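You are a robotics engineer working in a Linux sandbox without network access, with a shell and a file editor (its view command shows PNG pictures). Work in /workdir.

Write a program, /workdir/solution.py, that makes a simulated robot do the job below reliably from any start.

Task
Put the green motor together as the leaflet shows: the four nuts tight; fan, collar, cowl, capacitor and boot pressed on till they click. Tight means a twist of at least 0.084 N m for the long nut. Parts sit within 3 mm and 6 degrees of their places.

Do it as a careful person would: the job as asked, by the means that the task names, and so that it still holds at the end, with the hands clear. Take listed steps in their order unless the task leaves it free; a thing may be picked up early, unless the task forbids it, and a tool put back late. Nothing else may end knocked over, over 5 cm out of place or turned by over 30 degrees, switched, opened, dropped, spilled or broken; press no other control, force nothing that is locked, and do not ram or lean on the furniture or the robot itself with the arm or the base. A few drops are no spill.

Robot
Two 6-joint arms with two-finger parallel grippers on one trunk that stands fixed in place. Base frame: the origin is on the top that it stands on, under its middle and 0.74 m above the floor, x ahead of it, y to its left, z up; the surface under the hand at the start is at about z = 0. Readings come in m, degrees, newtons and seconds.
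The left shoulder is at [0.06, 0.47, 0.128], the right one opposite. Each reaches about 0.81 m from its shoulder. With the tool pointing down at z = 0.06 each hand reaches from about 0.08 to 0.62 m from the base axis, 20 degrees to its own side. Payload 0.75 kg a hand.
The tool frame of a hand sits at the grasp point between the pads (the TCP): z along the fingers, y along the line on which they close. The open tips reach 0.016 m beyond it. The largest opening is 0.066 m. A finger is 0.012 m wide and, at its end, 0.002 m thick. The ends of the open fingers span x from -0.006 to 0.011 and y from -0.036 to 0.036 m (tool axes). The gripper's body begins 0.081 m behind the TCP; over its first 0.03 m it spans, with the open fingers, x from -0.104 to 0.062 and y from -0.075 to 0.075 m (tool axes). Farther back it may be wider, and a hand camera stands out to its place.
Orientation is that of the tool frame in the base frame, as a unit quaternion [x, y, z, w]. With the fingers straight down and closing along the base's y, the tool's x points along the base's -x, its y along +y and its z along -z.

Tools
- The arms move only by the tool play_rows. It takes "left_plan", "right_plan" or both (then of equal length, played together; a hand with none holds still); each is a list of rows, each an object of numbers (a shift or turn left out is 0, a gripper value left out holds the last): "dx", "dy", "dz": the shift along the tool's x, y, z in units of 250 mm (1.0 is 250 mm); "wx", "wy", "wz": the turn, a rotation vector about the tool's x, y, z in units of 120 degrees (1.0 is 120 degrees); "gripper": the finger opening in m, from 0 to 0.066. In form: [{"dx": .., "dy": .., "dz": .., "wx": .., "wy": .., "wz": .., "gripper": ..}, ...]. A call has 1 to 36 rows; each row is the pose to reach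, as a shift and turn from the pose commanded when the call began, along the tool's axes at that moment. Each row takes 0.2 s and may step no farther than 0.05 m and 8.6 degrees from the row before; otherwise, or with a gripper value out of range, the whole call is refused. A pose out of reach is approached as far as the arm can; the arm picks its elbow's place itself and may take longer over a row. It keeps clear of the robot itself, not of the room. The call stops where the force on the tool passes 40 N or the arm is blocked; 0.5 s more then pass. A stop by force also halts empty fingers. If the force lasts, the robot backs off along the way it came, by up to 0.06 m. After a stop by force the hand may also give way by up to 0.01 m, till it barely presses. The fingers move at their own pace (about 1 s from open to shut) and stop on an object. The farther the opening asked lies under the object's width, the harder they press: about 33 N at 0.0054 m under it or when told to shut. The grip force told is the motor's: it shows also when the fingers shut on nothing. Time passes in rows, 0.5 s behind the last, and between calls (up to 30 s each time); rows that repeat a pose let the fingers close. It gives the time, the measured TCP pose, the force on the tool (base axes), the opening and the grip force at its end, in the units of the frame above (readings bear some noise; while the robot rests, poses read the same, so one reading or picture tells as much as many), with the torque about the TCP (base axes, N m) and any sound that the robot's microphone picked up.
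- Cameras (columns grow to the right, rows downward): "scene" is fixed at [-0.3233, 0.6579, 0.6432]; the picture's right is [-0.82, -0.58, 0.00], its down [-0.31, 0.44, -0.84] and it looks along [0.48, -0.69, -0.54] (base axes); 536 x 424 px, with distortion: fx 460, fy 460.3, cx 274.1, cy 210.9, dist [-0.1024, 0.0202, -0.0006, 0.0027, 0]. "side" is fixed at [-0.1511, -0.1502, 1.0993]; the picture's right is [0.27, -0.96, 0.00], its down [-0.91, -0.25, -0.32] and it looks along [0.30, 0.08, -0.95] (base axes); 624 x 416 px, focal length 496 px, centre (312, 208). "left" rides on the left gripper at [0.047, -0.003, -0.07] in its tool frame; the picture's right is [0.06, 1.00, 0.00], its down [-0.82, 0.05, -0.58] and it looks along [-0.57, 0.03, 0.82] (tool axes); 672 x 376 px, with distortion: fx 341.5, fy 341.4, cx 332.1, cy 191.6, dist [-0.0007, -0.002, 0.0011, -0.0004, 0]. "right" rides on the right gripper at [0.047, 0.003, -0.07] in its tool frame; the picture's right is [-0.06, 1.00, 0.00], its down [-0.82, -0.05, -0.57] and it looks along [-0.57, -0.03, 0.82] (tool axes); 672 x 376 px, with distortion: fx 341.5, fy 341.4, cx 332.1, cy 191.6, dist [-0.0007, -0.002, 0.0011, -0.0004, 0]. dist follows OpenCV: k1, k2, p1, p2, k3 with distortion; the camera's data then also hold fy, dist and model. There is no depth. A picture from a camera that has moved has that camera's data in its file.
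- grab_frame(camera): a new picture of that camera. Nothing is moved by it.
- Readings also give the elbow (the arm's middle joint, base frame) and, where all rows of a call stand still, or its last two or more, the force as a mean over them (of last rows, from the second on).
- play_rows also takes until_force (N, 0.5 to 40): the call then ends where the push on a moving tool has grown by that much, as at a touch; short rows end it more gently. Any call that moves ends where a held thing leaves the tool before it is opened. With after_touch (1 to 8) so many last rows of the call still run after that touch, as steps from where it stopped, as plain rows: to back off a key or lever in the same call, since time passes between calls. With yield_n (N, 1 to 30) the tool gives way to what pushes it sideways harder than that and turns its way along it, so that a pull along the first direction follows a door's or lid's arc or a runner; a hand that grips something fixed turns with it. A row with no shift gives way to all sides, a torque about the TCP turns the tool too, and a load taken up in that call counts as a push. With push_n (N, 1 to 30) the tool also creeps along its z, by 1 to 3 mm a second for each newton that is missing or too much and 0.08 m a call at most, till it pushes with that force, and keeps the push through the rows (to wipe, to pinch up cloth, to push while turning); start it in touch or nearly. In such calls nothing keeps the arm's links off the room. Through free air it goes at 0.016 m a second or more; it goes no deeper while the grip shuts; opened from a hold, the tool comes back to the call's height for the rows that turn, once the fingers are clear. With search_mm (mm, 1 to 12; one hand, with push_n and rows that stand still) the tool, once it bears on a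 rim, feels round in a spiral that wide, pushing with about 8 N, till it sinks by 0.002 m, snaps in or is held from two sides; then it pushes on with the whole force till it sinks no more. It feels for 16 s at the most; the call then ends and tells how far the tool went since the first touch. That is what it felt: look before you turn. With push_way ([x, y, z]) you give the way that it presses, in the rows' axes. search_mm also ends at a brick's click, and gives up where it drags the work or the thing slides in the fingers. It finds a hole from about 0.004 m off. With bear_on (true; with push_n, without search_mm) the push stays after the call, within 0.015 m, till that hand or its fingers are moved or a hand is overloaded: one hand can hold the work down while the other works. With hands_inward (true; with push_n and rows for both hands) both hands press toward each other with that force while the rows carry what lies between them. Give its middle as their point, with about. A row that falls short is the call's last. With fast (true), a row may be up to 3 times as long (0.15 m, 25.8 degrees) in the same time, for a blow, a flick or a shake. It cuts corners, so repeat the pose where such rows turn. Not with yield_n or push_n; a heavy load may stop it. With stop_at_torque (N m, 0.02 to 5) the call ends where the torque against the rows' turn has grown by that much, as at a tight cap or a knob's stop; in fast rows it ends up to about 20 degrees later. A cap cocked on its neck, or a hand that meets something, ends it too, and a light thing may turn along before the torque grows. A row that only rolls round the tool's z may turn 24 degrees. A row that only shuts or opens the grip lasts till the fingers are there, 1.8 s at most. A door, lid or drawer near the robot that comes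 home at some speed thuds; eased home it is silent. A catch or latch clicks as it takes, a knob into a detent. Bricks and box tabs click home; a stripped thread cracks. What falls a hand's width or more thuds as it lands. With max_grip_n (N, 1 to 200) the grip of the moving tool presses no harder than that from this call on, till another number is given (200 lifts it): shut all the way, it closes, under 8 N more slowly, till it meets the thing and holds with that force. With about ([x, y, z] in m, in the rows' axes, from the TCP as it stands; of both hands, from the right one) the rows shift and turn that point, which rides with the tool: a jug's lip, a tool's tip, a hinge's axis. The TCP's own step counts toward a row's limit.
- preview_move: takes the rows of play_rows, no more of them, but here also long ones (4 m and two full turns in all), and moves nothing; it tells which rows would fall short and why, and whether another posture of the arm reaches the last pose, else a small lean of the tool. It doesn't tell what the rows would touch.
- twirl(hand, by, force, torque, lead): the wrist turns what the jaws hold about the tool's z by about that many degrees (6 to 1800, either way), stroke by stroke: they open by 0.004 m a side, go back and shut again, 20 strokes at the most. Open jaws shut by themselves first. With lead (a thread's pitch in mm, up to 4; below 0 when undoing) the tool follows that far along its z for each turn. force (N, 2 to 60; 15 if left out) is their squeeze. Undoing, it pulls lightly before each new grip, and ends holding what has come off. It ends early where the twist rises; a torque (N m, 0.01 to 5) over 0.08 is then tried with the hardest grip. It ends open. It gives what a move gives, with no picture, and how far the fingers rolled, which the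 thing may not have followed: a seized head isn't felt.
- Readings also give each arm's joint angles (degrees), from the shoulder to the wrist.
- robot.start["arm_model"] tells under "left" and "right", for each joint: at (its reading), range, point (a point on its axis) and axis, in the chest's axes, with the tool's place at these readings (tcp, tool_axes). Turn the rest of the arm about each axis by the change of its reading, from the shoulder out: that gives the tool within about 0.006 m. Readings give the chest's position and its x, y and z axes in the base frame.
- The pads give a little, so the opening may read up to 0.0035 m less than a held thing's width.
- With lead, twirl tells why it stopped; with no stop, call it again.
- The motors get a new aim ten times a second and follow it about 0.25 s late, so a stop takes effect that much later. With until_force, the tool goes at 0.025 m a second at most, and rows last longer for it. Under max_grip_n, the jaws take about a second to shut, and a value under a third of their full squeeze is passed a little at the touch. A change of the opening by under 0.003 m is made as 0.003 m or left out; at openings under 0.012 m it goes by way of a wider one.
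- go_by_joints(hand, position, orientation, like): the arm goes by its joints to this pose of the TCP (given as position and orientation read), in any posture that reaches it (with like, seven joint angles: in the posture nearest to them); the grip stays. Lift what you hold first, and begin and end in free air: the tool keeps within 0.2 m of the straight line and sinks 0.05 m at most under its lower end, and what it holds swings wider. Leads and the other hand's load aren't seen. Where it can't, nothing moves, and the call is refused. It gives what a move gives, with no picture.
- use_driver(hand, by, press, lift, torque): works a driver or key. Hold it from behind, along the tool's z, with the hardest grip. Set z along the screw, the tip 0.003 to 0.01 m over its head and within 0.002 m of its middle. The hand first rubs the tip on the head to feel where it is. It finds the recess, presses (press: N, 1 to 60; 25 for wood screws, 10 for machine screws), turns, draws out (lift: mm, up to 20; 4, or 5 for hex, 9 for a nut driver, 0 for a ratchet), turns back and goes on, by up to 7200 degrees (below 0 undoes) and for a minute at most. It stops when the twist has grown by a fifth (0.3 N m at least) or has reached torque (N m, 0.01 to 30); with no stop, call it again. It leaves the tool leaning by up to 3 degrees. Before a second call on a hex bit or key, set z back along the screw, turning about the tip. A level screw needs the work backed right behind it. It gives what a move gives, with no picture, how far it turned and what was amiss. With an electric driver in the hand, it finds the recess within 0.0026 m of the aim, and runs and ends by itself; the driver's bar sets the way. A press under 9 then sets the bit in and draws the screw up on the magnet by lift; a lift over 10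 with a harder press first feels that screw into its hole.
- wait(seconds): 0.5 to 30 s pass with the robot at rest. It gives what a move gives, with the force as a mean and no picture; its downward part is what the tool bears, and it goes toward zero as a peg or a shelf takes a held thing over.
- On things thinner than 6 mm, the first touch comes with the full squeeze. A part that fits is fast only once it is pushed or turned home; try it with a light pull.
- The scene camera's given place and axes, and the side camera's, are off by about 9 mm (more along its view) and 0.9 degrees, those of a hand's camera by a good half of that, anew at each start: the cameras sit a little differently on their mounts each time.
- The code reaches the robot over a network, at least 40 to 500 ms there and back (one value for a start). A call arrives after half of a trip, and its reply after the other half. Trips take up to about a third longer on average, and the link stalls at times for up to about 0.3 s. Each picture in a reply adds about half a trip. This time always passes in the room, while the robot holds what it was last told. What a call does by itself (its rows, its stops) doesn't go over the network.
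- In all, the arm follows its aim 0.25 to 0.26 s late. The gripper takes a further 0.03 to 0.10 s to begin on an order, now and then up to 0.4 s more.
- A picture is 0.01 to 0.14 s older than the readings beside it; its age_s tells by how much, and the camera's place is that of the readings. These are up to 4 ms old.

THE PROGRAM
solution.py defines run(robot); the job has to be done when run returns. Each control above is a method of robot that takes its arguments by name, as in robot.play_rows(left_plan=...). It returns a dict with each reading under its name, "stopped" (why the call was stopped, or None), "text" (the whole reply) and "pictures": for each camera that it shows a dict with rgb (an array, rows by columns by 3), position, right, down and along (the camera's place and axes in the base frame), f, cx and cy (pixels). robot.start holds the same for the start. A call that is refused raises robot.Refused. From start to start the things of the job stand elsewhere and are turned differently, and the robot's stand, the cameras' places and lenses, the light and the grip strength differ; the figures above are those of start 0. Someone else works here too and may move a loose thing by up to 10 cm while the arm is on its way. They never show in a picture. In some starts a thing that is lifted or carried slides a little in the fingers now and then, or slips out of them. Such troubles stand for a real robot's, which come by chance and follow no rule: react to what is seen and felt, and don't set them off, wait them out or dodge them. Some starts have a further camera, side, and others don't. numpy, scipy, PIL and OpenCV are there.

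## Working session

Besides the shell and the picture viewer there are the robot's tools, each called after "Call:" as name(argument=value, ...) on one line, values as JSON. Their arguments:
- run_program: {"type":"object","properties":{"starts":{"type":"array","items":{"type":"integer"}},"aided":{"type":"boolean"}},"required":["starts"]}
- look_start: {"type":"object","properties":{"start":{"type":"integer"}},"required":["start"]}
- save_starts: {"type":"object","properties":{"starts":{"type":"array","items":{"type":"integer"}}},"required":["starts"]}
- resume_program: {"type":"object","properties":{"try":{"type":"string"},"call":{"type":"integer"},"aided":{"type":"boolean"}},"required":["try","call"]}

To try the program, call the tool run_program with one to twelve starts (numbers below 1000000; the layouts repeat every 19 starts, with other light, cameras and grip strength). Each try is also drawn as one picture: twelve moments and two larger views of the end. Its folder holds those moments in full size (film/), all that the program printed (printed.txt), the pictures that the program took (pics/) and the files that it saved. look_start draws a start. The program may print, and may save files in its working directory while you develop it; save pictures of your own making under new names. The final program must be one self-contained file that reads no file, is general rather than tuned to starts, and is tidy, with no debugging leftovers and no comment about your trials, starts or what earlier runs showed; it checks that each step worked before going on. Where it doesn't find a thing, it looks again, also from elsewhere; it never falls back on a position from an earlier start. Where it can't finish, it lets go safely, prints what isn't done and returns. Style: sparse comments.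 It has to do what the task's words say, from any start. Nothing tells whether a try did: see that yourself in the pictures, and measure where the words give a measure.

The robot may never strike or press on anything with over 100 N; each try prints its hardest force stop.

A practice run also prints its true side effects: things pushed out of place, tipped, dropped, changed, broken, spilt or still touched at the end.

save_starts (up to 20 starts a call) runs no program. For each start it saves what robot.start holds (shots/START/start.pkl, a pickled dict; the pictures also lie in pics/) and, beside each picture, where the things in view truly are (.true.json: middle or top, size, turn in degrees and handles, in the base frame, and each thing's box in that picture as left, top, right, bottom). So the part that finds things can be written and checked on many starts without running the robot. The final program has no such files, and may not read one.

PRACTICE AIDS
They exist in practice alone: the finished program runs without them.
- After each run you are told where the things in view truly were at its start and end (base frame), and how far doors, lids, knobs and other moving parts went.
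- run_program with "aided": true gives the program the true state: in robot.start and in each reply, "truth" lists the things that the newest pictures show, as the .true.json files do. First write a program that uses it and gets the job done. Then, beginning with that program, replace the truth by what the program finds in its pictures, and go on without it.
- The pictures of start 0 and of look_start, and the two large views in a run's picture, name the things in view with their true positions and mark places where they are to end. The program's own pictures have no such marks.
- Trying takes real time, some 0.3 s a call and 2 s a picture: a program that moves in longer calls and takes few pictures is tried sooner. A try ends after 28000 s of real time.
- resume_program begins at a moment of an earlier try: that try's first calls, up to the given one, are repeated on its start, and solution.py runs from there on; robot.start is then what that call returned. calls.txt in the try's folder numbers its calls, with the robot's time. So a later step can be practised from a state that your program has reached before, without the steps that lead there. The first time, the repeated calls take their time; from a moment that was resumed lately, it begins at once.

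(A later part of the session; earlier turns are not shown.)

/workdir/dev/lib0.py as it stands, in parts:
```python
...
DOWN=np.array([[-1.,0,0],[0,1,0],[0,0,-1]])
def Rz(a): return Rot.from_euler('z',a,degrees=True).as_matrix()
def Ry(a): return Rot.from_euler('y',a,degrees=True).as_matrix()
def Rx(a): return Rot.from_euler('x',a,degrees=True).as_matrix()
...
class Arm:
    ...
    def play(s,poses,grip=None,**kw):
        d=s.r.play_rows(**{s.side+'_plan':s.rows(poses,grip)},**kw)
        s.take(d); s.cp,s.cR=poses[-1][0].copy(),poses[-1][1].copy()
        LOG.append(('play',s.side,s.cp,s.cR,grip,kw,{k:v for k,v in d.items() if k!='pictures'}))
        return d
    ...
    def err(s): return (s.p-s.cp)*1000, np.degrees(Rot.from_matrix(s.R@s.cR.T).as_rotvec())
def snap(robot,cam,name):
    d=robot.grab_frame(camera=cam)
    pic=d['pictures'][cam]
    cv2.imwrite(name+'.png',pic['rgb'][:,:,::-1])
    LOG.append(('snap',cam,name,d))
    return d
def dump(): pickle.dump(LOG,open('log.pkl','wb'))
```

Call:
run_program(starts=[0], aided=true)

```text
start 0: the program ran to its end; ended at 22 s after 23 calls; force stops 0; side effects: none; picture: runs/003_start0/film.png
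truly, at the start (base frame, m): cleaned rotor middle [0.18, 0.155, 0.091], turned -90.0 degrees; white grease slinger middle [0.033, 0.115, 0.004], turned -114.0 degrees; sealed motor bearing middle [0.105, 0.096, 0.004], turned -101.0 degrees; green end shield middle [0.226, 0.321, 0.012], turned -85.0 degrees; black dust seal middle [-0.016, -0.101, 0.004], turned -105.0 degrees; brass spacer middle [-0.076, -0.132, 0.004], turned -65.0 degrees; long nut middle [0.143, 0.234, 0.007], turned -99.0 degrees; long nut middle [0.044, 0.288, 0.007], turned -93.0 degrees; long nut middle [-0.03, 0.096, 0.007], turned -67.0 degrees; long nut middle [0.091, 0.324, 0.007], turned -66.0 degrees; yellow cooling fan middle [0.087, -0.143, 0.011], turned -81.0 degrees; red fan collar middle [0.011, -0.345, 0.005], turned -126.0 degrees; black fan cowl middle [0.232, -0.315, 0.034], turned -112.0 degrees; white motor capacitor middle [0.208, -0.155, 0.028], turned -60.0 degrees; blue capacitor boot middle [0.083, -0.271, 0.008], turned -61.0 degrees; winding wire coil middle [0.5, -0.4, 0.009], turned -70.0 degrees
truly, at the end (base frame, m): cleaned rotor middle [0.18, 0.155, 0.091], turned -90.0 degrees; white grease slinger middle [0.033, 0.115, 0.004], turned -114.0 degrees; sealed motor bearing middle [0.105, 0.096, 0.004], turned -101.0 degrees; green end shield middle [0.226, 0.321, 0.012], turned -85.0 degrees; black dust seal middle [-0.016, -0.101, 0.004], turned -105.0 degrees; brass spacer middle [-0.076, -0.132, 0.004], turned -65.0 degrees; long nut middle [0.143, 0.234, 0.007], turned -99.0 degrees; long nut middle [0.044, 0.288, 0.007], turned -93.0 degrees; long nut middle [-0.03, 0.096, 0.007], turned -67.0 degrees; long nut middle [0.091, 0.324, 0.007],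 turned -66.0 degrees; yellow cooling fan middle [0.087, -0.143, 0.011], turned -81.0 degrees; red fan collar middle [0.011, -0.345, 0.005], turned -126.0 degrees; black fan cowl middle [0.232, -0.315, 0.034], turned -112.0 degrees; white motor capacitor middle [0.208, -0.155, 0.028], turned -60.0 degrees; blue capacitor boot middle [0.083, -0.271, 0.008], turned -61.0 degrees; motor leaflet middle [0.401, 0.007, 0.133], turned -82.0 degrees
s', 'right_elbow', 'right hand out of reach, approached as far as the arm can', "right joints allow a turn about the tool's z of", 'chest position', 'chest axes', 'truth', 'pictures'])
{'name': 'cleaned rotor', 'centre': [0.18, 0.155, 0.091], 'size': [0.045, 0.045, 0.165], 'yaw': -90.0, 'tilt': 0, 'foot_top_z': [0.008, 0.173]}
{'name': 'white grease slinger', 'centre': [0.033, 0.115, 0.004], 'size': [0.03, 0.03, 0.008], 'yaw': -114.0, 'tilt': 0, 'foot_top_z': [0.0, 0.008]}
{'name': 'sealed motor bearing', 'centre': [0.105, 0.096, 0.004], 'size': [0.026, 0.026, 0.008], 'yaw': -101.0, 'tilt': 0, 'foot_top_z': [0.0, 0.008]}
{'name': 'green end shield', 'centre': [0.226, 0.321, 0.012], 'size': [0.095, 0.095, 0.024], 'yaw': -85.0, 'tilt': 0, 'foot_top_z': [0.0, 0.024]}
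{'name': 'black dust seal', 'centre': [-0.016, -0.101, 0.004], 'size': [0.02, 0.02, 0.008], 'yaw': -105.0, 'tilt': 0, 'foot_top_z': [0.0, 0.008]}
{'name': 'brass spacer', 'centre': [-0.076, -0.132, 0.004], 'size': [0.016, 0.016, 0.008], 'yaw': -65.0, 'tilt': 0, 'foot_top_z': [0.0, 0.008]}
{'name': 'long nut', 'centre': [0.143, 0.234, 0.007], 'size': [0.013, 0.015, 0.014], 'yaw': -99.0, 'tilt': 0, 'foot_top_z': [0.0, 0.014]}
{'name': 'long nut', 'centre': [0.044, 0.288, 0.007], 'size': [0.013, 0.015, 0.014], 'yaw': -93.0, 'tilt': 0, 'foot_top_z': [0.0, 0.014]}
{'name': 'long nut', 'centre': [-0.03, 0.096, 0.007], 'size': [0.013, 0.015, 0.014], 'yaw': -67.0, 'tilt': 0, 'foot_top_z': [0.0, 0.014]}
{'name': 'long nut', 'centre': [0.091, 0.324, 0.007], 'size': [0.013, 0.015, 0.014], 'yaw': -66.0, 'tilt': 0, 'foot_top_z': [0.0, 0.014]}
{'name': 'yellow cooling fan', 'centre': [0.087, -0.143, 0.011], 'size': [0.074, 0.074, 0.022], 'yaw': -81.0, 'tilt': 0, 'foot_top_z': [0.0, 0.022]}
{'name': 'red fan collar', 'centre': [0.011, -0.345, 0.005], 'size': [0.017, 0.017, 0.009], 'yaw': -126.0, 'tilt': 0, 'foot_top_z': [0.0, 0.009]}
{'name': 'black fan cowl', 'centre': [0.232, -0.315, 0.034], 'size': [0.088, 0.088, 0.068], 'yaw': -112.0, 'tilt': 0, 'foot_top_z': [0.0, 0.069]}
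{'name': 'white motor capacitor', 'centre': [0.208, -0.155, 0.028], 'size': [0.03, 0.03, 0.056], 'yaw': -60.0, 'tilt': 0, 'foot_top_z': [0.0, 0.056]}
{'name': 'blue capacitor boot', 'centre': [0.083, -0.271, 0.008], 'size': [0.036, 0.036, 0.015], 'yaw': -61.0, 'tilt': 0, 'foot_top_z': [0.0, 0.015]}
{'name': 'motor leaflet', 'centre': [0.401, 0.007, 0.133], 'size': [0.42, 0.193, 0.265], 'yaw': -82.0, 'tilt': 0, 'foot_top_z': [0.0, 0.265]}
```

```bash
cd /workdir; ls -R runs/003_start0 | head -70; head -c 7000 runs/003_start0/printed.txt | grep -v "^{'name"; cat runs/003_start0/calls.txt
```

```text
runs/003_start0:
calls.txt
film
film.png
leaf0.png
leaf1.png
leaf2.png
leaf3.png
leaf4.png
leaf5.png
leaf6.png
leaf7.png
leaf8.png
log.pkl
pics
printed.txt
solution.py

runs/003_start0/film:
00_0s.png
01_0s.png
02_5s.png
03_5s.png
04_5s.png
05_11s.png
06_11s.png
07_17s.png
08_17s.png
09_17s.png
10_22s.png
11_22s.png

runs/003_start0/pics:
000_left.json
000_left.png
000_right.json
000_right.png
000_scene.json
000_scene.png
000_side.json
000_side.png
005_right.json
005_right.png
007_right.json
007_right.png
009_right.json
009_right.png
013_right.json
013_right.png
015_right.json
015_right.png
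017_right.json
017_right.png
021_right.json
021_right.png
023_right.json
023_right.png
025_right.json
025_right.png
/workdir/runs/003_start0 True 3.13.15 (main, Aug  5 2026, 12:25:43) [GCC 15.3.0]
['Refused', 'start']
clock: 1.4
left_position: [0.2593, 0.3604, 0.3046]
left_orientation: [-0.001, 1.0, 0.005, -0.006]
left_contact_force: [0.6, 0.2, -0.6]
left_torque: [-0.01, -0.03, -0.05]
left_grip_width: 0.0659
left_finger_force: 0.0
left_joint angles: [28.9, -22.4, 0.0, 97.7, -0.2, 105.7, 28.9]
left_elbow: [0.008, 0.4989, 0.4281]
right_position: [0.2992, -0.4702, 0.4038]
right_orientation: [0.002, 1.0, 0.001, -0.011]
right_contact_force: [-2.5, 0.6, -2.6]
right_torque: [0.02, -0.02, 0.03]
right_grip_width: 0.0659
right_finger_force: 0.0
right_joint angles: [-0.1, -12.0, 0.0, 67.6, 0.1, 125.6, 0.1]
right_elbow: [0.0559, -0.4699, 0.434]
right joints allow a turn about the tool's z of: [170.0, -170.0]
chest position: [0.0, -0.0001, 0.1281]
chest axes: [[1.0, 0.0, 0.0], [0.0, 1.0, 0.0], [0.0, 0.0, 1.0]]
dict_keys(['stopped', 'text', 'clock', 'left_position', 'left_orientation', 'left_contact_force', 'left_torque', 'left_grip_width', 'left_finger_force', 'left_joint angles', 'left_elbow', 'right_position', 'right_orientation', 'right_contact_force', 'right_torque', 'right_grip_width', 'right_finger_force', 'right_joint angles', 'right_elbow', "right joints allow a turn about the tool's z of", 'chest position', 'chest axes', 'truth', 'pictures']) []
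(array([-0.9, -0.2, -0.5]), array([0.0007, 0.3437, 0.0003]))
(array([-0.3,  1. ,  0.1]), array([-0.1859, -0.2654,  0.0359]))
(array([ 1.6, -0.2, -3.1]), array([-1.0576,  0.13  ,  0.2526])) [-3.2 -4.3 -3.4]
(array([  2.8,   1.9, -10.2]), array([-1.6187,  0.2442,  0.0885])) [2.5 2.4 0.9]
(array([ 2.8,  0.9, -8.9]), array([-1.6185,  0.13  ,  0.0885])) [ 2.7  2.7 -0.1]
(array([-68.9, -30.5,  15.4]), array([-1.1515, -0.2125,  0.0143])) [-0.8 -1.7 -1.5]
(array([-64.2, -30.9,   7.6]), array([-2.0848, -0.0983,  0.1627])) [2.4 3.9 1.3]
(array([-66.8, -32. ,   7.9]), array([-1.9805, -0.2125,  0.2868])) [1.9 3.2 1.4]
(array([-170.6,  -89.1,   15.1]), array([-0.8189, -0.4407,  0.1584])) [-0.3 -2.3  0.1]
(array([-166.6,  -89.5,    6.7]), array([-1.876 , -0.4407,  0.4109])) [0.5 4.4 0.9]
(array([-165.9,  -91.5,    6.2]), array([-1.8657, -0.6688,  0.2967])) [-0.1  4.7  1. ]
clock: 21.6
left_position: [0.2593, 0.3597, 0.3048]
left_orientation: [0.0, 1.0, 0.003, -0.007]
left_contact_force: [0.2, 0.5, 0.2]
left_torque: [0.03, 0.02, 0.03]
left_grip_width: 0.0659
left_finger_force: 0.1
left_joint angles: [28.9, -22.4, 0.0, 97.6, 0.2, 105.7, 28.9]
left_elbow: [0.008, 0.4989, 0.4281]
right_position: [0.1156, 0.0106, 0.2936]
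right_orientation: [0.001, 0.996, -0.01, 0.092]
right_contact_force: [0.2, -3.2, -1.9]
right_torque: [0.05, -0.02, -0.03]
right_grip_width: 0.0659
right_finger_force: 0.0
right_joint angles: [87.7, 39.2, 0.0, 17.0, -12.7, 123.9, 80.7]
right_elbow: [0.069, -0.235, 0.3231]
right hand out of reach, approached as far as the arm can: row 3 (row 3: joint 5 at its end (1 is at the shoulder); short by 0.016 m and 0.0 degrees)
right joints allow a turn about the tool's z of: [90.0, -250.0]
chest position: [0.0, -0.0001, 0.1281]
chest axes: [[1.0, 0.0, 0.0], [0.0, 1.0, 0.0], [0.0, 0.0, 1.0]]
dict_keys(['stopped', 'text', 'clock', 'left_position', 'left_orientation', 'left_contact_force', 'left_torque', 'left_grip_width', 'left_finger_force', 'left_joint angles', 'left_elbow', 'right_position', 'right_orientation', 'right_contact_force', 'right_torque', 'right_grip_width', 'right_finger_force', 'right_joint angles', 'right_elbow', 'right hand out of reach, approached as far as the arm can', "right joints allow a turn about the tool's z of", 'chest position', 'chest axes', 'truth', 'pictures'])
1 1.4 s play_rows
2 3.0 s play_rows
3 5.3 s play_rows
4 5.4 s grab_frame
5 7.0 s play_rows
6 7.1 s grab_frame
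7 8.5 s play_rows
8 8.5 s grab_frame
9 10.3 s play_rows
10 11.3 s play_rows
11 11.3 s grab_frame
12 13.2 s play_rows
13 13.2 s grab_frame
14 14.6 s play_rows
15 14.7 s grab_frame
16 16.2 s play_rows
17 17.0 s play_rows
18 17.1 s grab_frame
19 18.8 s play_rows
20 18.8 s grab_frame
21 20.2 s play_rows
22 20.3 s grab_frame
23 21.6 s play_rows
```

View /workdir/runs/003_start0/film.png

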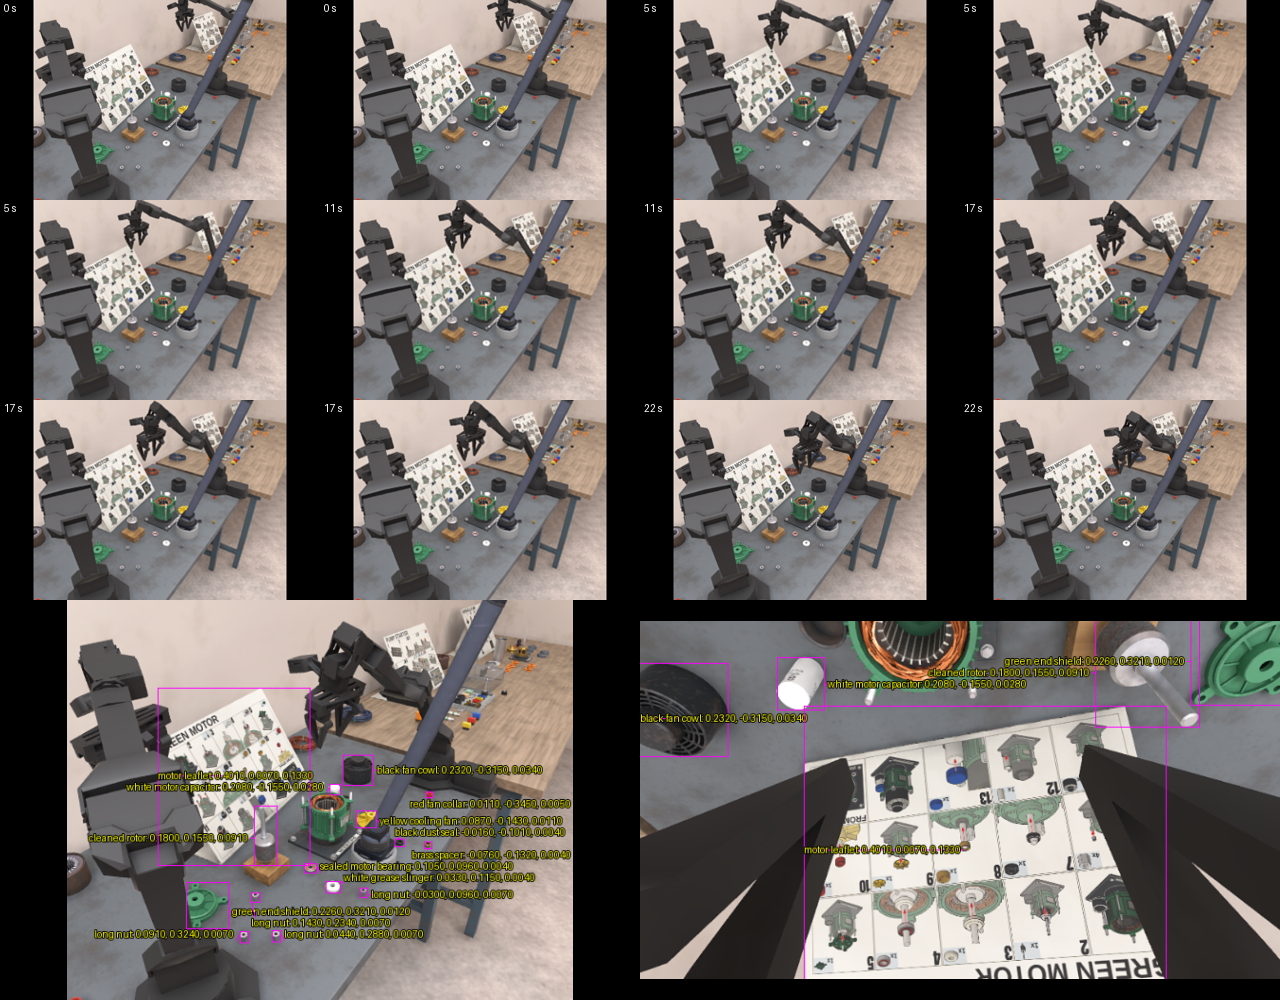

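```bash
cd /workdir; cat > dev/mont.py <<'E'
import sys,cv2,numpy as np,os
# mont.py out cols scale rot files...
out,cols,sc,rot=sys.argv[1],int(sys.argv[2]),float(sys.argv[3]),int(sys.argv[4])
ims=[]
for f in sys.argv[5:]:
    im=cv2.imread(f)
    if rot: im=im[::-1,::-1]
    im=cv2.resize(im,None,fx=sc,fy=sc,interpolation=cv2.INTER_CUBIC if sc>1 else cv2.INTER_AREA)
    cv2.putText(im,os.path.basename(f)[:-4],(4,14),0,0.5,(0,255,255),1); ims.append(im)
h=max(i.shape[0] for i in ims); w=max(i.shape[1] for i in ims)
ims=[cv2.copyMakeBorder(i,0,h-i.shape[0],0,w-i.shape[1],0) for i in ims]
while len(ims)%cols: ims.append(np.zeros_like(ims[0]))
cv2.imwrite(out,np.vstack([np.hstack(ims[i:i+cols]) for i in range(0,len(ims),cols)]))
E
python3 dev/mont.py v/a.png 3 1 1 runs/003_start0/leaf*.png
```

```text
(no output)
```

View /workdir/v/a.png

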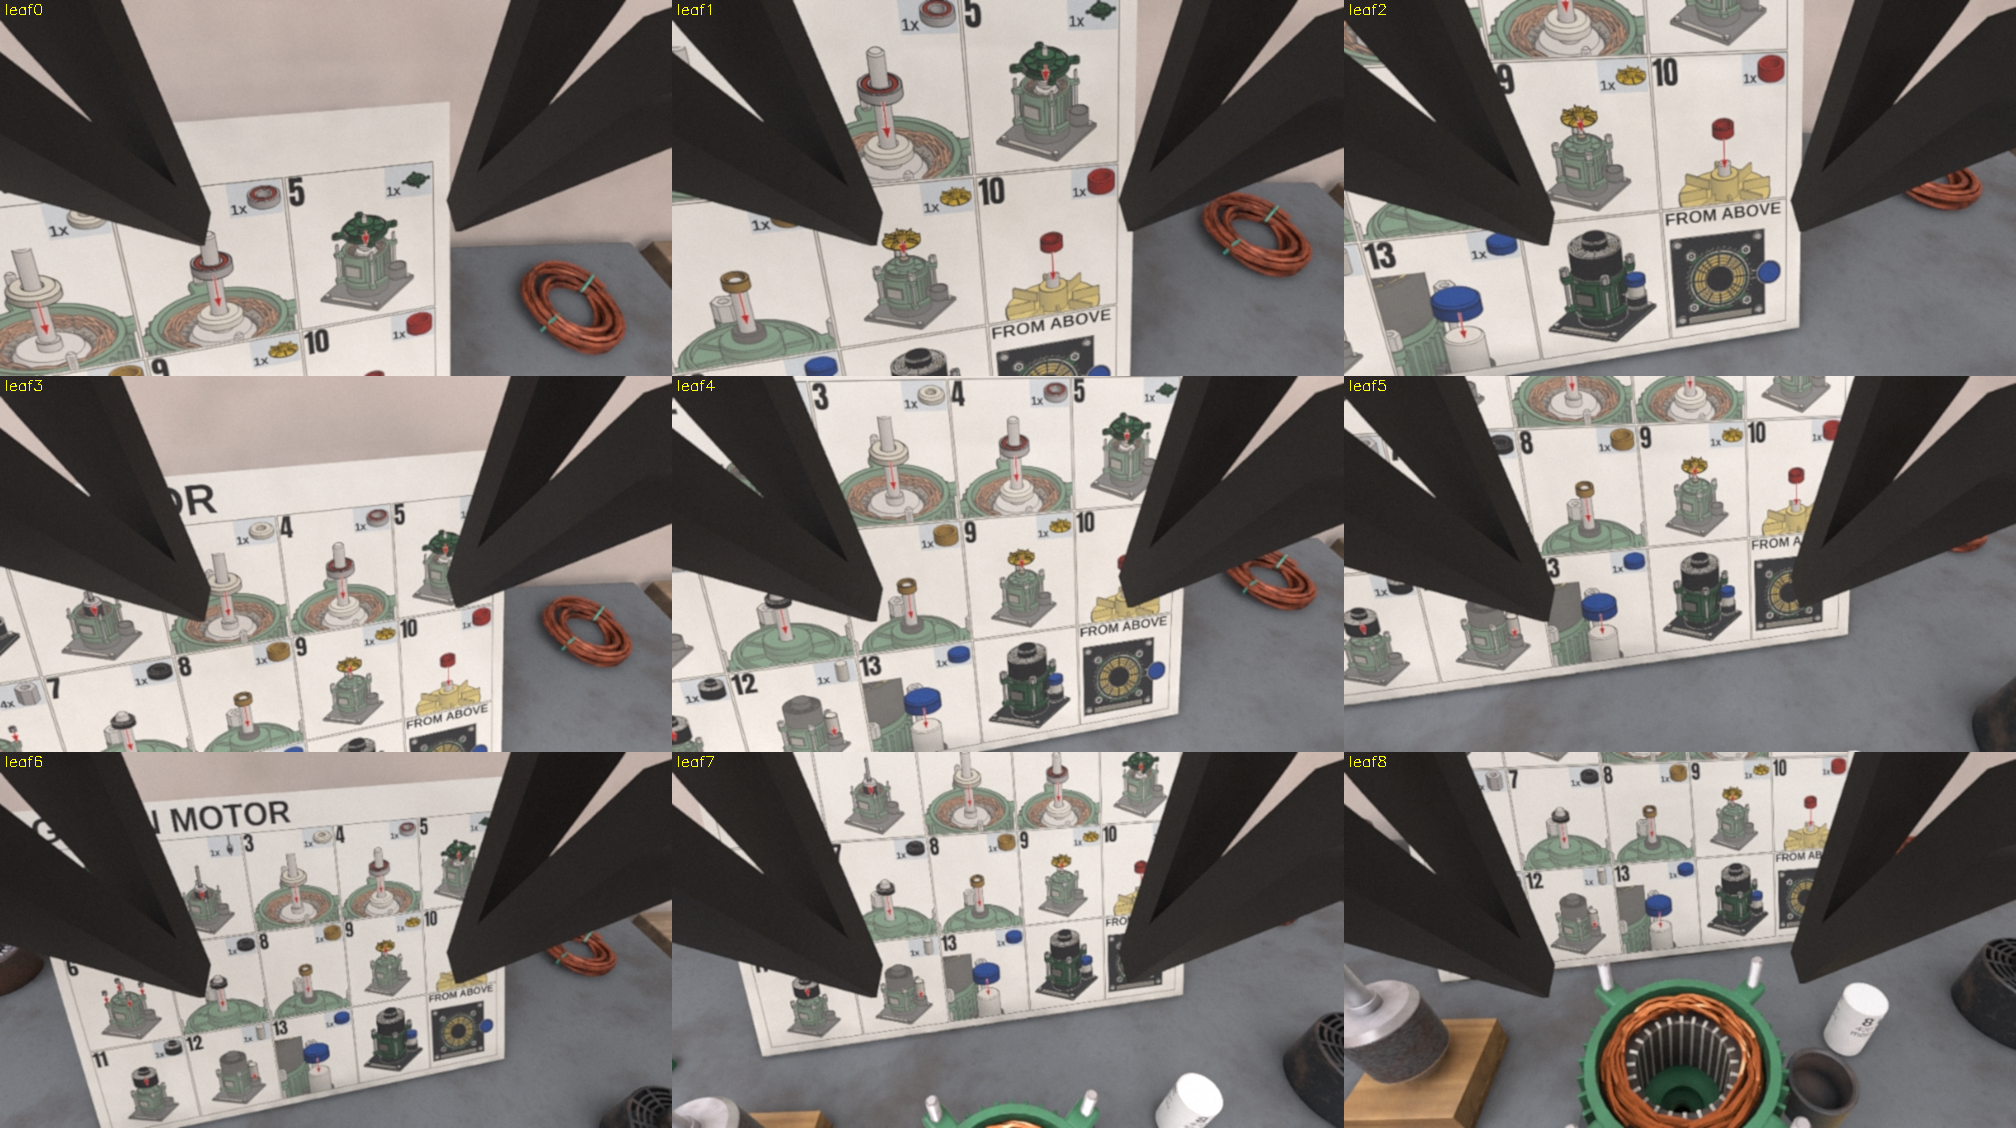

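```bash
cd /workdir; cat > dev/kin.py <<'E'
E0=np.array([[0.,0,1],[0,1,0],[-1,0,0]])
LIM=np.array([[-175,175],[-104,70],[2,178],[-175,175],[-105,126],[-175,175.]])
def shoulder(side): return np.array([0.06,0.47 if side=='left' else -0.47,0.128])
def fk(side,q,L=0.1997):
    m=-1 if side=='left' else 1
    A=Rz(m*q[0]); p=shoulder(side)+A@Ry(q[1])@[0.05955,0,0.3]
    A=A@Ry(q[1]+q[2]-90); p=p+A@[0.3,0,0]
    A=A@Rx(m*q[3])@Ry(q[4])@Rx(m*q[5]); p=p+A@[L,0,0]
    return p,A@E0
def ik(side,p,R,L=0.1997):
    m=-1 if side=='left' else 1
    w=p-R[:,2]*L-shoulder(side)
    a0=np.degrees(np.arctan2(w[1],w[0])); r=np.hypot(w[0],w[1]); D=np.linalg.norm(w); U=np.hypot(0.05955,0.3)
    if D>U+0.3-1e-4: return None
    el=np.degrees(np.arctan2(w[2],r)); a=np.degrees(np.arccos((U*U+D*D-0.09)/(2*U*D))); b=np.degrees(np.arccos((0.09+D*D-U*U)/(0.6*D)))
    q1=90-(el+a)-np.degrees(np.arctan2(0.05955,0.3)); q2=-(el-b)-q1+90
    M=(Rz(a0)@Ry(q1+q2-90)).T@R@E0.T
    e=Rot.from_matrix(M).as_euler('XYX',degrees=True)
    return np.array([m*a0,q1,q2,m*e[0],e[1],m*e[2]])
def q6(q): return np.delete(np.array(q,float),2)
E
cat dev/lib0.py dev/kin.py > dev/lib.py; cat > dev/t.py <<'E'
import sys; sys.path.insert(0,'dev')
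from lib import *
for e in pickle.load(open('runs/003_start0/log.pkl','rb')):
    if e[0]=='play':
        d=e[-1]; q=q6(d['right_joint angles']); p,R=fk('right',q)
        Rm=Rot.from_quat(d['right_orientation']).as_matrix()
        qc=ik('right',e[2],e[3])
        print(q,(p-d['right_position'])*1000,np.degrees(Rot.from_matrix(R@Rm.T).as_rotvec()), None if qc is None else (q-qc).round(2))
for s in (0,1,2):
  d=pickle.load(open(f'shots/{s}/start.pkl','rb'))
  for h in ('left','right'):
    q=q6(d['arm_model'][h]['at']); p,R=fk(h,q); print((p-d[h+'_position'])*1000, ik(h,p,R)-q)
    pic=d['pictures'][h]; Rm=Rot.from_quat(d[h+'_orientation']).as_matrix()
    print(Rm.T@(pic['position']-d[h+'_position']), Rm.T@pic['right'], Rm.T@pic['along'],pic['cx'],pic['cy'],pic['f'],pic['fy'],pic['dist'])
E
python3 dev/t.py
```

```text
[ -0.1 -12.   67.6   0.1 125.6   0.1] [ 0.027   0.0659 -0.1405] [-0.0318 -0.0605  0.0868] [-0.   -0.06  0.21 -0.04  0.13 -0.11]
[ 37.  -18.6  85.3  -0.4 113.2  16.8] [0.0543 0.3856 0.1926] [-0.048  -0.0352  0.0062] [ 0.62  0.07 -0.12 -0.4  -0.05  0.42]
[ 49.6  23.2  44.6  -8.5 106.3  46.4] [-0.1424  0.0736  0.0407] [ 0.0336 -0.0356  0.0474] [ 0.09  0.73 -0.56 -0.62  0.6  -0.53]
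[54.9 12.9 74.3 -8.8 88.5 54.4] [-0.0854  0.134   0.1981] [0.0002 0.0957 0.1685] [ 0.15  1.62 -0.38 -0.64  0.26 -0.18]
[60.8  7.7 89.9 -9.6 79.1 62. ] [ 0.0047 -0.3248 -0.1077] [-0.0489 -0.0251  0.1133] [ 0.04  1.52 -0.27 -0.72  0.24 -0.12]
[ 64.8  22.6  39.6 -10.7 114.2  60.3] [ 0.0971 -0.5113 -0.1101] [0.0116 0.0248 0.0269] [ 0.22  0.47  0.24 -0.82  0.33  0.09]
[ 61.9  37.4  15.3 -11.4 122.9  55.2] [-0.0828 -0.3851  0.0716] [ 0.0207 -0.0289  0.0127] None
[ 67.1  19.3  61.6 -10.2  96.9  65.3] [ 0.0522 -0.1653 -0.1534] [-0.006  -0.0298  0.0313] [  5.74 -13.76  21.06  -1.26  -4.54   6.1 ]
[ 73.5  14.5  77.2 -10.3  87.3  73.5] [-0.1097  0.1223  0.2779] [-0.0109  0.0583 -0.0657] [  6.89 -10.23  14.05  -1.12  -0.84   6.91]
[ 75.4  37.3  15.2 -12.8 125.3  67.9] [-0.0866  0.2182 -0.2557] [-0.0261  0.0942  0.1091] None
[ 75.4  37.9  14.4 -12.6 125.1  67.6] [-0.1023  0.0636  0.1216] [0.0344 0.0085 0.0744] None
[ 81.   21.9  57.7 -10.7 100.3  78.5] [-0.1038  0.0581  0.2556] [0.0604 0.0648 0.0015] None
[ 87.2  19.2  70.6 -10.6  91.4  86.5] [-0.4031 -0.1304  0.3267] [0.0489 0.1522 0.0936] None
[ 87.7  39.2  17.  -12.7 123.9  80.7] [ 0.1724 -0.0035 -0.1952] [-0.0187  0.0781  0.0183] None
[-0.0189 -0.0201 -0.1011] [ 0. -0.  0.  0. -0.  0.]
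[ 0.0483 -0.0032 -0.07  ] [0.0594 0.9982 0.0004] [-0.5727  0.0336  0.8191] 332.1 191.6 341.5 341.4 [-0.0007 -0.002   0.0011 -0.0004  0.    ]
[0.057  0.0361 0.0324] [ 0. -0.  0.  0.  0.  0.]
[ 0.0463  0.0028 -0.0697] [-0.0592  0.9982 -0.0003] [-0.5723 -0.0337  0.8193] 332.1 191.6 341.5 341.4 [-0.0007 -0.002   0.0011 -0.0004  0.    ]
[-0.1655 -0.0228 -0.0713] [-0.  0.  0.  0. -0. -0.]
[ 0.0459 -0.0031 -0.0699] [ 0.0587  0.9982 -0.0008] [-0.5745  0.0345  0.8178] 332.1 191.6 341.5 341.4 [-0.0007 -0.002   0.0011 -0.0004  0.    ]
[0.0133 0.075  0.0978] [ 0. -0.  0.  0. -0. -0.]
[ 0.048   0.0032 -0.0697] [-0.0592  0.9982 -0.0016] [-0.5745 -0.0327  0.8179] 332.1 191.6 341.5 341.4 [-0.0007 -0.002   0.0011 -0.0004  0.    ]
[-0.0276  0.097  -0.0997] [ 0. -0.  0.  0.  0. -0.]
[ 0.0462 -0.0037 -0.0698] [0.0591 0.9983 0.    ] [-0.5738  0.034   0.8183] 332.1 191.6 341.5 341.4 [-0.0007 -0.002   0.0011 -0.0004  0.    ]
[ 0.0298 -0.0255  0.3467] [ 0.  0. -0.  0.  0.  0.]
[ 0.0475  0.0034 -0.0701] [-0.0603  0.9982 -0.0007] [-0.574  -0.0342  0.8182] 332.1 191.6 341.5 341.4 [-0.0007 -0.002   0.0011 -0.0004  0.    ]
```

```bash
cd /workdir; cat >> dev/kin.py <<'E'
def ok(side,p,R):
    q=ik(side,np.array(p,float),R)
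    return q is not None and np.all(q>LIM[:,0]+2) and np.all(q<LIM[:,1]-2) and q[2]>16
def radial(side,p): 
    v=np.array(p)[:2]-shoulder(side)[:2]; return np.degrees(np.arctan2(v[1],v[0]))
def orient(side,p,roll=0,tilt=0,lean=0):
    a=radial(side,p); return Rz(a)@Ry(-tilt)@Rx(lean)@Rz(roll)@DOWN
def jgo(A,p,R,grip=None,hold=2):
    qa=ik(A.side,A.cp,A.cR); qb=ik(A.side,np.array(p,float),R)
    assert ok(A.side,p,R),(p,qb)
    n=1
    while True:
        ps=[fk(A.side,qa+(qb-qa)*k/n) for k in range(n+1)]
        if all(np.linalg.norm(a[0]-b[0])<0.04 and Rot.from_matrix(a[1].T@b[1]).magnitude()<np.radians(8.2) for a,b in zip(ps,ps[1:])): break
        n+=1
    ps=ps[1:]+[ps[-1]]*hold
    while ps:
        d=A.play(ps[:36],grip); ps=ps[36:]
        if d['stopped']: print('stopped',d['stopped'])
        for k in d:
            if 'reach' in k: print(k,d[k])
E
cat dev/lib0.py dev/kin.py > dev/lib.py
cat > dev/e2.py <<'E'
def views():
    H=np.array([0.14,-0.02,0])
    V=[]
    def add(side,name,p,roll=0,tilt=0,lean=0):
        V.append((side,name,np.array(p,float),orient(side,p,roll,tilt,lean)))
    add('left',None,[0.2,0.25,0.26])
    add('left','L_rotor0',[0.18,0.16,0.23]); add('left','L_rotor1',[0.17,0.22,0.20],0,0); add('left','L_rotor2',[0.165,0.22,0.12],0,25)
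    add('left',None,[0.17,0.25,0.15])
    add('left','L_shield0',[0.226,0.321,0.12]); add('left','L_shield1',[0.226,0.321,0.06]); add('left','L_shield2',[0.21,0.335,0.06],0,20)
    add('left','L_nut0',[0.143,0.234,0.06]);add('left','L_nut1',[0.143,0.234,0.03])
    add('left',None,[0.08,0.2,0.08])
    add('left','L_sling0',[0.033,0.115,0.06]); add('left','L_sling1',[0.033,0.115,0.035]); add('left','L_sling2',[0.033,0.13,0.035],0,25)
    add('left','L_bear0',[0.09,0.105,0.04],0,10)
    add('left',None,[0.08,0.13,0.2],0,10)
    add('left','L_H0',H+[0,0,0.22],0,5); add('left','L_H1',H+[0,0,0.17]); add('left','L_H2',H+[0,0,0.17],40); add('left','L_H3',H+[0,0,0.17],-40)
    add('left','L_H4',H+[0,0,0.14]); add('left','L_H5',H+[-0.01,0.05,0.16],0,15)
    add('left',None,[0.12,0.1,0.24],0,10); add('left',None,[0.2,0.3,0.28])
    add('right',None,[0.25,-0.3,0.25])
    add('right','R_cowl0',[0.232,-0.315,0.15]); add('right','R_cowl1',[0.232,-0.315,0.11]); add('right','R_cowl2',[0.19,-0.35,0.09],0,25)
    add('right',None,[0.15,-0.28,0.13])
    add('right','R_cap0',[0.208,-0.155,0.10]); add('right','R_cap1',[0.19,-0.19,0.08],0,20)
    add('right','R_boot0',[0.083,-0.271,0.045]); add('right','R_collar0',[0.011,-0.33,0.04],0,-10)
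    add('right',None,[0.05,-0.22,0.08])
    add('right','R_fan0',[0.087,-0.143,0.09]); add('right','R_fan1',[0.087,-0.143,0.055]); add('right','R_fan2',[0.085,-0.17,0.055],0,25)
    add('right','R_seal0',[-0.016,-0.11,0.035],0,15); add('right','R_spacer0',[-0.076,-0.135,0.035],0,10)
    add('right',None,[0.05,-0.2,0.08]);add('right',None,[0.1,-0.15,0.2])
    add('right','R_H0',H+[0,0,0.24],0,5); add('right','R_H1',H+[0,0,0.17]); add('right','R_H2',H+[0,0,0.17],40); add('right','R_H3',H+[0,0,0.17],-40)
    add('right','R_H4',H+[0,0,0.14]); add('right','R_H5',H+[-0.01,-0.06,0.16],0,15); add('right','R_H6',H+[-0.02,-0.10,0.12],0,30);add('right','R_H7',H+[-0.02,-0.12,0.08],0,45)
    return V
def run(robot):
    A={s:Arm(robot,s) for s in ('left','right')}
    for side,name,p,R in views():
        t=time.time(); jgo(A[side],p,R); t1=time.time()
        if name: snap(robot,side,name)
        print(name,*A[side].err(),A[side].F,round(t1-t,2),round(time.time()-t1,2))
    dump()
E
cat dev/lib.py dev/e2.py > solution.py; python3 -c "
from solution import *
for s,n,p,R in views():
    if not ok(s,p,R): print(s,n,p,ik(s,p,R))
"
```

```text
(no output)
```

Call:
run_program(starts=[0], aided=true)

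```text
start 0: the program ran to its end; ended at 88 s after 87 calls; force stops 3, the hardest at 40 N; side effects: none; picture: runs/004_start0/film.png
truly, at the start (base frame, m): cleaned rotor middle [0.18, 0.155, 0.091], turned -90.0 degrees; white grease slinger middle [0.033, 0.115, 0.004], turned -114.0 degrees; sealed motor bearing middle [0.105, 0.096, 0.004], turned -101.0 degrees; green end shield middle [0.226, 0.321, 0.012], turned -85.0 degrees; black dust seal middle [-0.016, -0.101, 0.004], turned -105.0 degrees; brass spacer middle [-0.076, -0.132, 0.004], turned -65.0 degrees; long nut middle [0.143, 0.234, 0.007], turned -99.0 degrees; long nut middle [0.044, 0.288, 0.007], turned -93.0 degrees; long nut middle [-0.03, 0.096, 0.007], turned -67.0 degrees; long nut middle [0.091, 0.324, 0.007], turned -66.0 degrees; yellow cooling fan middle [0.087, -0.143, 0.011], turned -81.0 degrees; red fan collar middle [0.011, -0.345, 0.005], turned -126.0 degrees; black fan cowl middle [0.232, -0.315, 0.034], turned -112.0 degrees; white motor capacitor middle [0.208, -0.155, 0.028], turned -60.0 degrees; blue capacitor boot middle [0.083, -0.271, 0.008], turned -61.0 degrees; winding wire coil middle [0.5, -0.4, 0.009], turned -70.0 degrees
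truly, at the end (base frame, m): cleaned rotor middle [0.181, 0.154, 0.091], turned -49.0 degrees; white grease slinger middle [0.033, 0.115, 0.004], turned -114.0 degrees; sealed motor bearing middle [0.105, 0.096, 0.004], turned -101.0 degrees; green end shield middle [0.226, 0.321, 0.012], turned -85.0 degrees; black dust seal middle [-0.016, -0.101, 0.004], turned -105.0 degrees; brass spacer middle [-0.076, -0.132, 0.004], turned -65.0 degrees; long nut middle [0.143, 0.234, 0.007], turned -99.0 degrees; long nut middle [0.044, 0.288, 0.007], turned -93.0 degrees; long nut middle [-0.03, 0.096, 0.007], turned -67.0 degrees; long nut middle [0.091, 0.324, 0.007], turned -66.0 degrees; yellow cooling fan middle [0.087, -0.143, 0.011], turned -81.0 degrees; red fan collar middle [0.011, -0.345, 0.005], turned -126.0 degrees; black fan cowl middle [0.232, -0.315, 0.034], turned -112.0 degrees; white motor capacitor middle [0.208, -0.155, 0.028], turned -60.0 degrees; blue capacitor boot middle [0.083, -0.271, 0.008], turned -61.0 degrees; motor leaflet middle [0.401, 0.007, 0.133], turned -82.0 degrees
_H0 [118.7 147.7 -19.3] [-1.2099 -2.1126 23.5513] [-2.5  2.3 -2. ] 4.27 1.26
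L_H1 [121.9 142.7 -13.1] [-1.9155 -2.6097 23.2352] [ 0.4 -1.   1.5] 2.79 1.16
L_H2 [121.9 142.8 -15.7] [-1.6118 -2.354  22.8906] [-0.5  0.4  0. ] 3.91 1.44
L_H3 [122.2 143.6 -16.9] [-1.2211 -2.2881 23.505 ] [-0.3 -0.3  0.5] 6.03 1.14
L_H4 [123.7 142.3 -13.1] [-1.5291 -2.3332 22.8252] [0.9 0.7 1.6] 4.04 1.45
L_H5 [107.2 135.8 -19.3] [-1.3913 -2.1001 23.6138] [ 1.3 -1.2  2.6] 3.02 1.16
None [ 74.6 129.6 -27.5] [-0.4572 -2.1324 23.2834] [-0.4 -0.2 -2.3] 4.02 0.0
None [-13.2 143.2 -25.5] [-2.0169 -2.1106 23.4508] [ 0.4 -1.1  1.4] 4.37 0.0
None [ 0.9 -0.6  0.7] [-0.428  -0.1635 -0.1316] [1.  0.7 1.4] 4.54 0.0
R_cowl0 [ 0.5 -1.5 -0.5] [-0.6169  0.0085 -0.0806] [1.4 1.1 1.1] 2.92 1.23
R_cowl1 [ 0.9 -1.4  2.9] [-0.0496 -0.5099 -0.0806] [0.3 0.6 0.7] 2.4 1.58
R_cowl2 [ 1.8 -1.3  0.6] [-0.6581 -0.3416  0.2774] [ 0.9 -0.9  0.1] 3.57 1.2
None [ 0.5 -4.9 -3.1] [-0.9936 -0.3577 -0.1331] [ 0.1 -0.8 -1.1] 3.68 0.0
R_cap0 [-1.1 -5.4 -3.3] [-1.1521 -0.3242 -0.252 ] [-0.8 -2.5 -0.4] 3.68 1.71
R_cap1 [ 2.1 -3.5 -3.5] [-1.1911 -0.154  -0.0519] [ 0.9  1.6 -0.1] 3.25 1.25
R_boot0 [ 4.9 -1.9 -1.4] [-0.8553 -0.7621 -0.3779] [ 0.1  2.5 -1.4] 4.0 1.21
R_collar0 [ 4.7 -1.  -0.9] [-0.3538 -1.04   -0.4902] [-0.7  2.5  0.1] 3.45 1.49
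None [ 2.3 -6.8 -3.7] [-1.0384 -0.75    0.4642] [-0.6 -1.4  0.1] 3.75 0.0
R_fan0 [ 0.5 -5.9 -4.1] [-1.076  -0.5234  0.4239] [ 0.6 -2.4 -0.2] 2.94 1.32
R_fan1 [ 1.3 -1.5 -0.3] [-0.2663 -0.5568  0.4239] [-0.3  0.6  1.6] 2.4 1.22
R_fan2 [ 2.2 -3.4 -4.1] [-1.3395 -0.5975  0.2186] [ 0.7  2.7 -0.2] 3.61 1.58
R_seal0 [ 6.1 -7.7 -6.1] [-1.1982 -0.838  -0.3073] [ 1.5 -2.3 -0.1] 3.79 1.44
R_spacer0 [ 7.2 -6.3 -6.6] [-1.1208 -1.0707 -0.3227] [ 1.2 -2.2  0.2] 2.8 1.34
None [ 0.9 -2.7 -4.2] [-1.119  -0.831   0.6337] [ 0.2  1.5 -0.4] 3.91 0.0
None [-1.1 -1.9 -4.8] [-1.3339 -0.5663  0.316 ] [-0.9 -0.2  0.3] 4.31 0.0
R_H0 [-2.1 -1.3 -6.6] [-1.6946 -0.315   0.2376] [-0.8 -3.  -1.7] 4.02 1.25
R_H1 [-1.5 -0.4 -2.5] [-0.6291 -0.6766  0.264 ] [-0.3  0.8  1.6] 2.51 1.56
R_H2 [-1.3 -0.6 -4.4] [-0.6992 -0.5223  0.0791] [-0.8 -0.7 -0.7] 3.4 1.21
R_H3 [-1.  -0.9 -5.8] [-0.9596 -0.7142  0.6831] [-0.9  0.7  0.3] 5.66 1.65
R_H4 [-1.  -1.4 -2.4] [-0.6147 -0.515  -0.0589] [-0.7 -0.1  0.4] 3.38 1.2
R_H5 [ 0.3 -1.4 -9.9] [-1.9184 -0.5397  0.0122] [1.2 2.3 0.4] 2.78 1.2
R_H6 [ 2.9 -2.8 -6.8] [-1.3826 -0.546  -0.0198] [1.  2.1 0.2] 2.42 1.71
R_H7 [ 0.7 -2.  -4.4] [-1.2824 -0.2306  0.3299] [-0.4  1.8 -0.8] 2.56 1.18
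```

```bash
cd /workdir; cat runs/004*/printed.txt
```

```text
None [1.7 0.4 3.3] [-0.3211 -0.3468  0.6555] [ 1.  -0.4  1.1] 4.62 0.0
L_rotor0 [ 0.1  3.1 -2.8] [ 0.6318 -0.294   0.1875] [ 0.1  2.1 -2.3] 3.32 1.2
L_rotor1 [ 0.8 -1.  -2.1] [ 0.576  -0.3759 -0.2394] [ 0.5 -3.1  0.5] 2.55 1.49
L_rotor2 [ 2.7 -0.2 -0.4] [ 0.5814 -0.3247  0.1163] [ 0.3 -1.4  0.7] 3.63 1.2
None [-0.8  2.2 -2. ] [ 0.2695 -0.436  -0.3207] [-0.9  2.1 -1.7] 3.37 0.0
L_shield0 [ 0.7 -0.7  0.5] [ 0.0661 -0.148  -0.1806] [ 0.6 -1.9  0.4] 3.02 1.45
L_shield1 [ 2.3 -1.9  3.8] [-0.394  -0.7083 -0.1806] [-0.2 -0.2  1.5] 2.53 1.1
L_shield2 [ 2.4 -1.3  1. ] [-0.0234 -0.2488 -0.2704] [ 1.2 -0.9  0.2] 3.16 1.22
stopped stopped in row 7 (left hand): the force on the tool passed its limit at 40 N (the readings are from after the stop); the commanded pose is now the measured one
L_nut0 [ 9.2 10.  -0.3] [-0.5961 -0.8416  3.2115] [ 1.7 -1.4 -1.3] 4.14 1.64
L_nut1 [10.7  7.3  3.8] [-1.5943 -1.2591  3.3066] [0.4 0.3 2.1] 2.96 1.19
stopped stopped in row 5 (left hand): the arm was blocked (hand on something outside); the commanded pose is now the measured one
None [ 68.9  49.8 -28. ] [ 4.683  -0.8874 21.2665] [ 0.2 -0.9  0.6] 3.41 0.0
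stopped stopped in row 4 (left hand): the force on the tool passed its limit at 40 N (the readings are from after the stop); the commanded pose is now the measured one
L_sling0 [128.2  86.9 -24. ] [ 5.2983 -0.9397 29.5264] [ 1.  -2.1 -0.8] 3.49 1.16
L_sling1 [128.3  87.1 -17.5] [ 4.3913 -0.9869 29.5942] [-1.7  1.6 11.6] 3.14 1.5
L_sling2 [134.9  85.  -16.4] [ 3.7087 -0.0368 33.8016] [13.3 -6.   0.6] 4.9 1.22
stopped stopped in row 4 (left hand): the force on the tool passed its limit at 40 N (the readings are from after the stop); the commanded pose is now the measured one
L_bear0 [ 84.3 112.4 -22.1] [-1.083  -2.5132 23.3748] [-0.4  3.1  5.4] 3.26 1.31
None [ 67.9 111.6 -29.1] [-0.4407 -2.2408 23.6764] [-0.1 -0.1 -1.6] 4.64 0.0
L_H0 [118.7 147.7 -19.3] [-1.2099 -2.1126 23.5513] [-2.5  2.3 -2. ] 4.27 1.26
L_H1 [121.9 142.7 -13.1] [-1.9155 -2.6097 23.2352] [ 0.4 -1.   1.5] 2.79 1.16
L_H2 [121.9 142.8 -15.7] [-1.6118 -2.354  22.8906] [-0.5  0.4  0. ] 3.91 1.44
L_H3 [122.2 143.6 -16.9] [-1.2211 -2.2881 23.505 ] [-0.3 -0.3  0.5] 6.03 1.14
L_H4 [123.7 142.3 -13.1] [-1.5291 -2.3332 22.8252] [0.9 0.7 1.6] 4.04 1.45
L_H5 [107.2 135.8 -19.3] [-1.3913 -2.1001 23.6138] [ 1.3 -1.2  2.6] 3.02 1.16
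None [ 74.6 129.6 -27.5] [-0.4572 -2.1324 23.2834] [-0.4 -0.2 -2.3] 4.02 0.0
None [-13.2 143.2 -25.5] [-2.0169 -2.1106 23.4508] [ 0.4 -1.1  1.4] 4.37 0.0
None [ 0.9 -0.6  0.7] [-0.428  -0.1635 -0.1316] [1.  0.7 1.4] 4.54 0.0
R_cowl0 [ 0.5 -1.5 -0.5] [-0.6169  0.0085 -0.0806] [1.4 1.1 1.1] 2.92 1.23
R_cowl1 [ 0.9 -1.4  2.9] [-0.0496 -0.5099 -0.0806] [0.3 0.6 0.7] 2.4 1.58
R_cowl2 [ 1.8 -1.3  0.6] [-0.6581 -0.3416  0.2774] [ 0.9 -0.9  0.1] 3.57 1.2
None [ 0.5 -4.9 -3.1] [-0.9936 -0.3577 -0.1331] [ 0.1 -0.8 -1.1] 3.68 0.0
R_cap0 [-1.1 -5.4 -3.3] [-1.1521 -0.3242 -0.252 ] [-0.8 -2.5 -0.4] 3.68 1.71
R_cap1 [ 2.1 -3.5 -3.5] [-1.1911 -0.154  -0.0519] [ 0.9  1.6 -0.1] 3.25 1.25
R_boot0 [ 4.9 -1.9 -1.4] [-0.8553 -0.7621 -0.3779] [ 0.1  2.5 -1.4] 4.0 1.21
R_collar0 [ 4.7 -1.  -0.9] [-0.3538 -1.04   -0.4902] [-0.7  2.5  0.1] 3.45 1.49
None [ 2.3 -6.8 -3.7] [-1.0384 -0.75    0.4642] [-0.6 -1.4  0.1] 3.75 0.0
R_fan0 [ 0.5 -5.9 -4.1] [-1.076  -0.5234  0.4239] [ 0.6 -2.4 -0.2] 2.94 1.32
R_fan1 [ 1.3 -1.5 -0.3] [-0.2663 -0.5568  0.4239] [-0.3  0.6  1.6] 2.4 1.22
R_fan2 [ 2.2 -3.4 -4.1] [-1.3395 -0.5975  0.2186] [ 0.7  2.7 -0.2] 3.61 1.58
R_seal0 [ 6.1 -7.7 -6.1] [-1.1982 -0.838  -0.3073] [ 1.5 -2.3 -0.1] 3.79 1.44
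R_spacer0 [ 7.2 -6.3 -6.6] [-1.1208 -1.0707 -0.3227] [ 1.2 -2.2  0.2] 2.8 1.34
None [ 0.9 -2.7 -4.2] [-1.119  -0.831   0.6337] [ 0.2  1.5 -0.4] 3.91 0.0
None [-1.1 -1.9 -4.8] [-1.3339 -0.5663  0.316 ] [-0.9 -0.2  0.3] 4.31 0.0
R_H0 [-2.1 -1.3 -6.6] [-1.6946 -0.315   0.2376] [-0.8 -3.  -1.7] 4.02 1.25
R_H1 [-1.5 -0.4 -2.5] [-0.6291 -0.6766  0.264 ] [-0.3  0.8  1.6] 2.51 1.56
R_H2 [-1.3 -0.6 -4.4] [-0.6992 -0.5223  0.0791] [-0.8 -0.7 -0.7] 3.4 1.21
R_H3 [-1.  -0.9 -5.8] [-0.9596 -0.7142  0.6831] [-0.9  0.7  0.3] 5.66 1.65
R_H4 [-1.  -1.4 -2.4] [-0.6147 -0.515  -0.0589] [-0.7 -0.1  0.4] 3.38 1.2
R_H5 [ 0.3 -1.4 -9.9] [-1.9184 -0.5397  0.0122] [1.2 2.3 0.4] 2.78 1.2
R_H6 [ 2.9 -2.8 -6.8] [-1.3826 -0.546  -0.0198] [1.  2.1 0.2] 2.42 1.71
R_H7 [ 0.7 -2.  -4.4] [-1.2824 -0.2306  0.3299] [-0.4  1.8 -0.8] 2.56 1.18
```

```bash
cd /workdir/runs/004_start0; python3 ../../dev/mont.py ../../v/a.png 3 1 1 L_rotor*.png L_shield*.png L_nut*.png L_bear0.png;  python3 ../../dev/mont.py ../../v/b.png 3 1 1 R_cowl*.png R_cap*.png R_boot0.png R_collar0.png R_seal0.png R_spacer0.png R_fan*.png; python3 ../../dev/mont.py ../../v/c.png 3 1 1 R_H*.png
```

```text
(no output)
```

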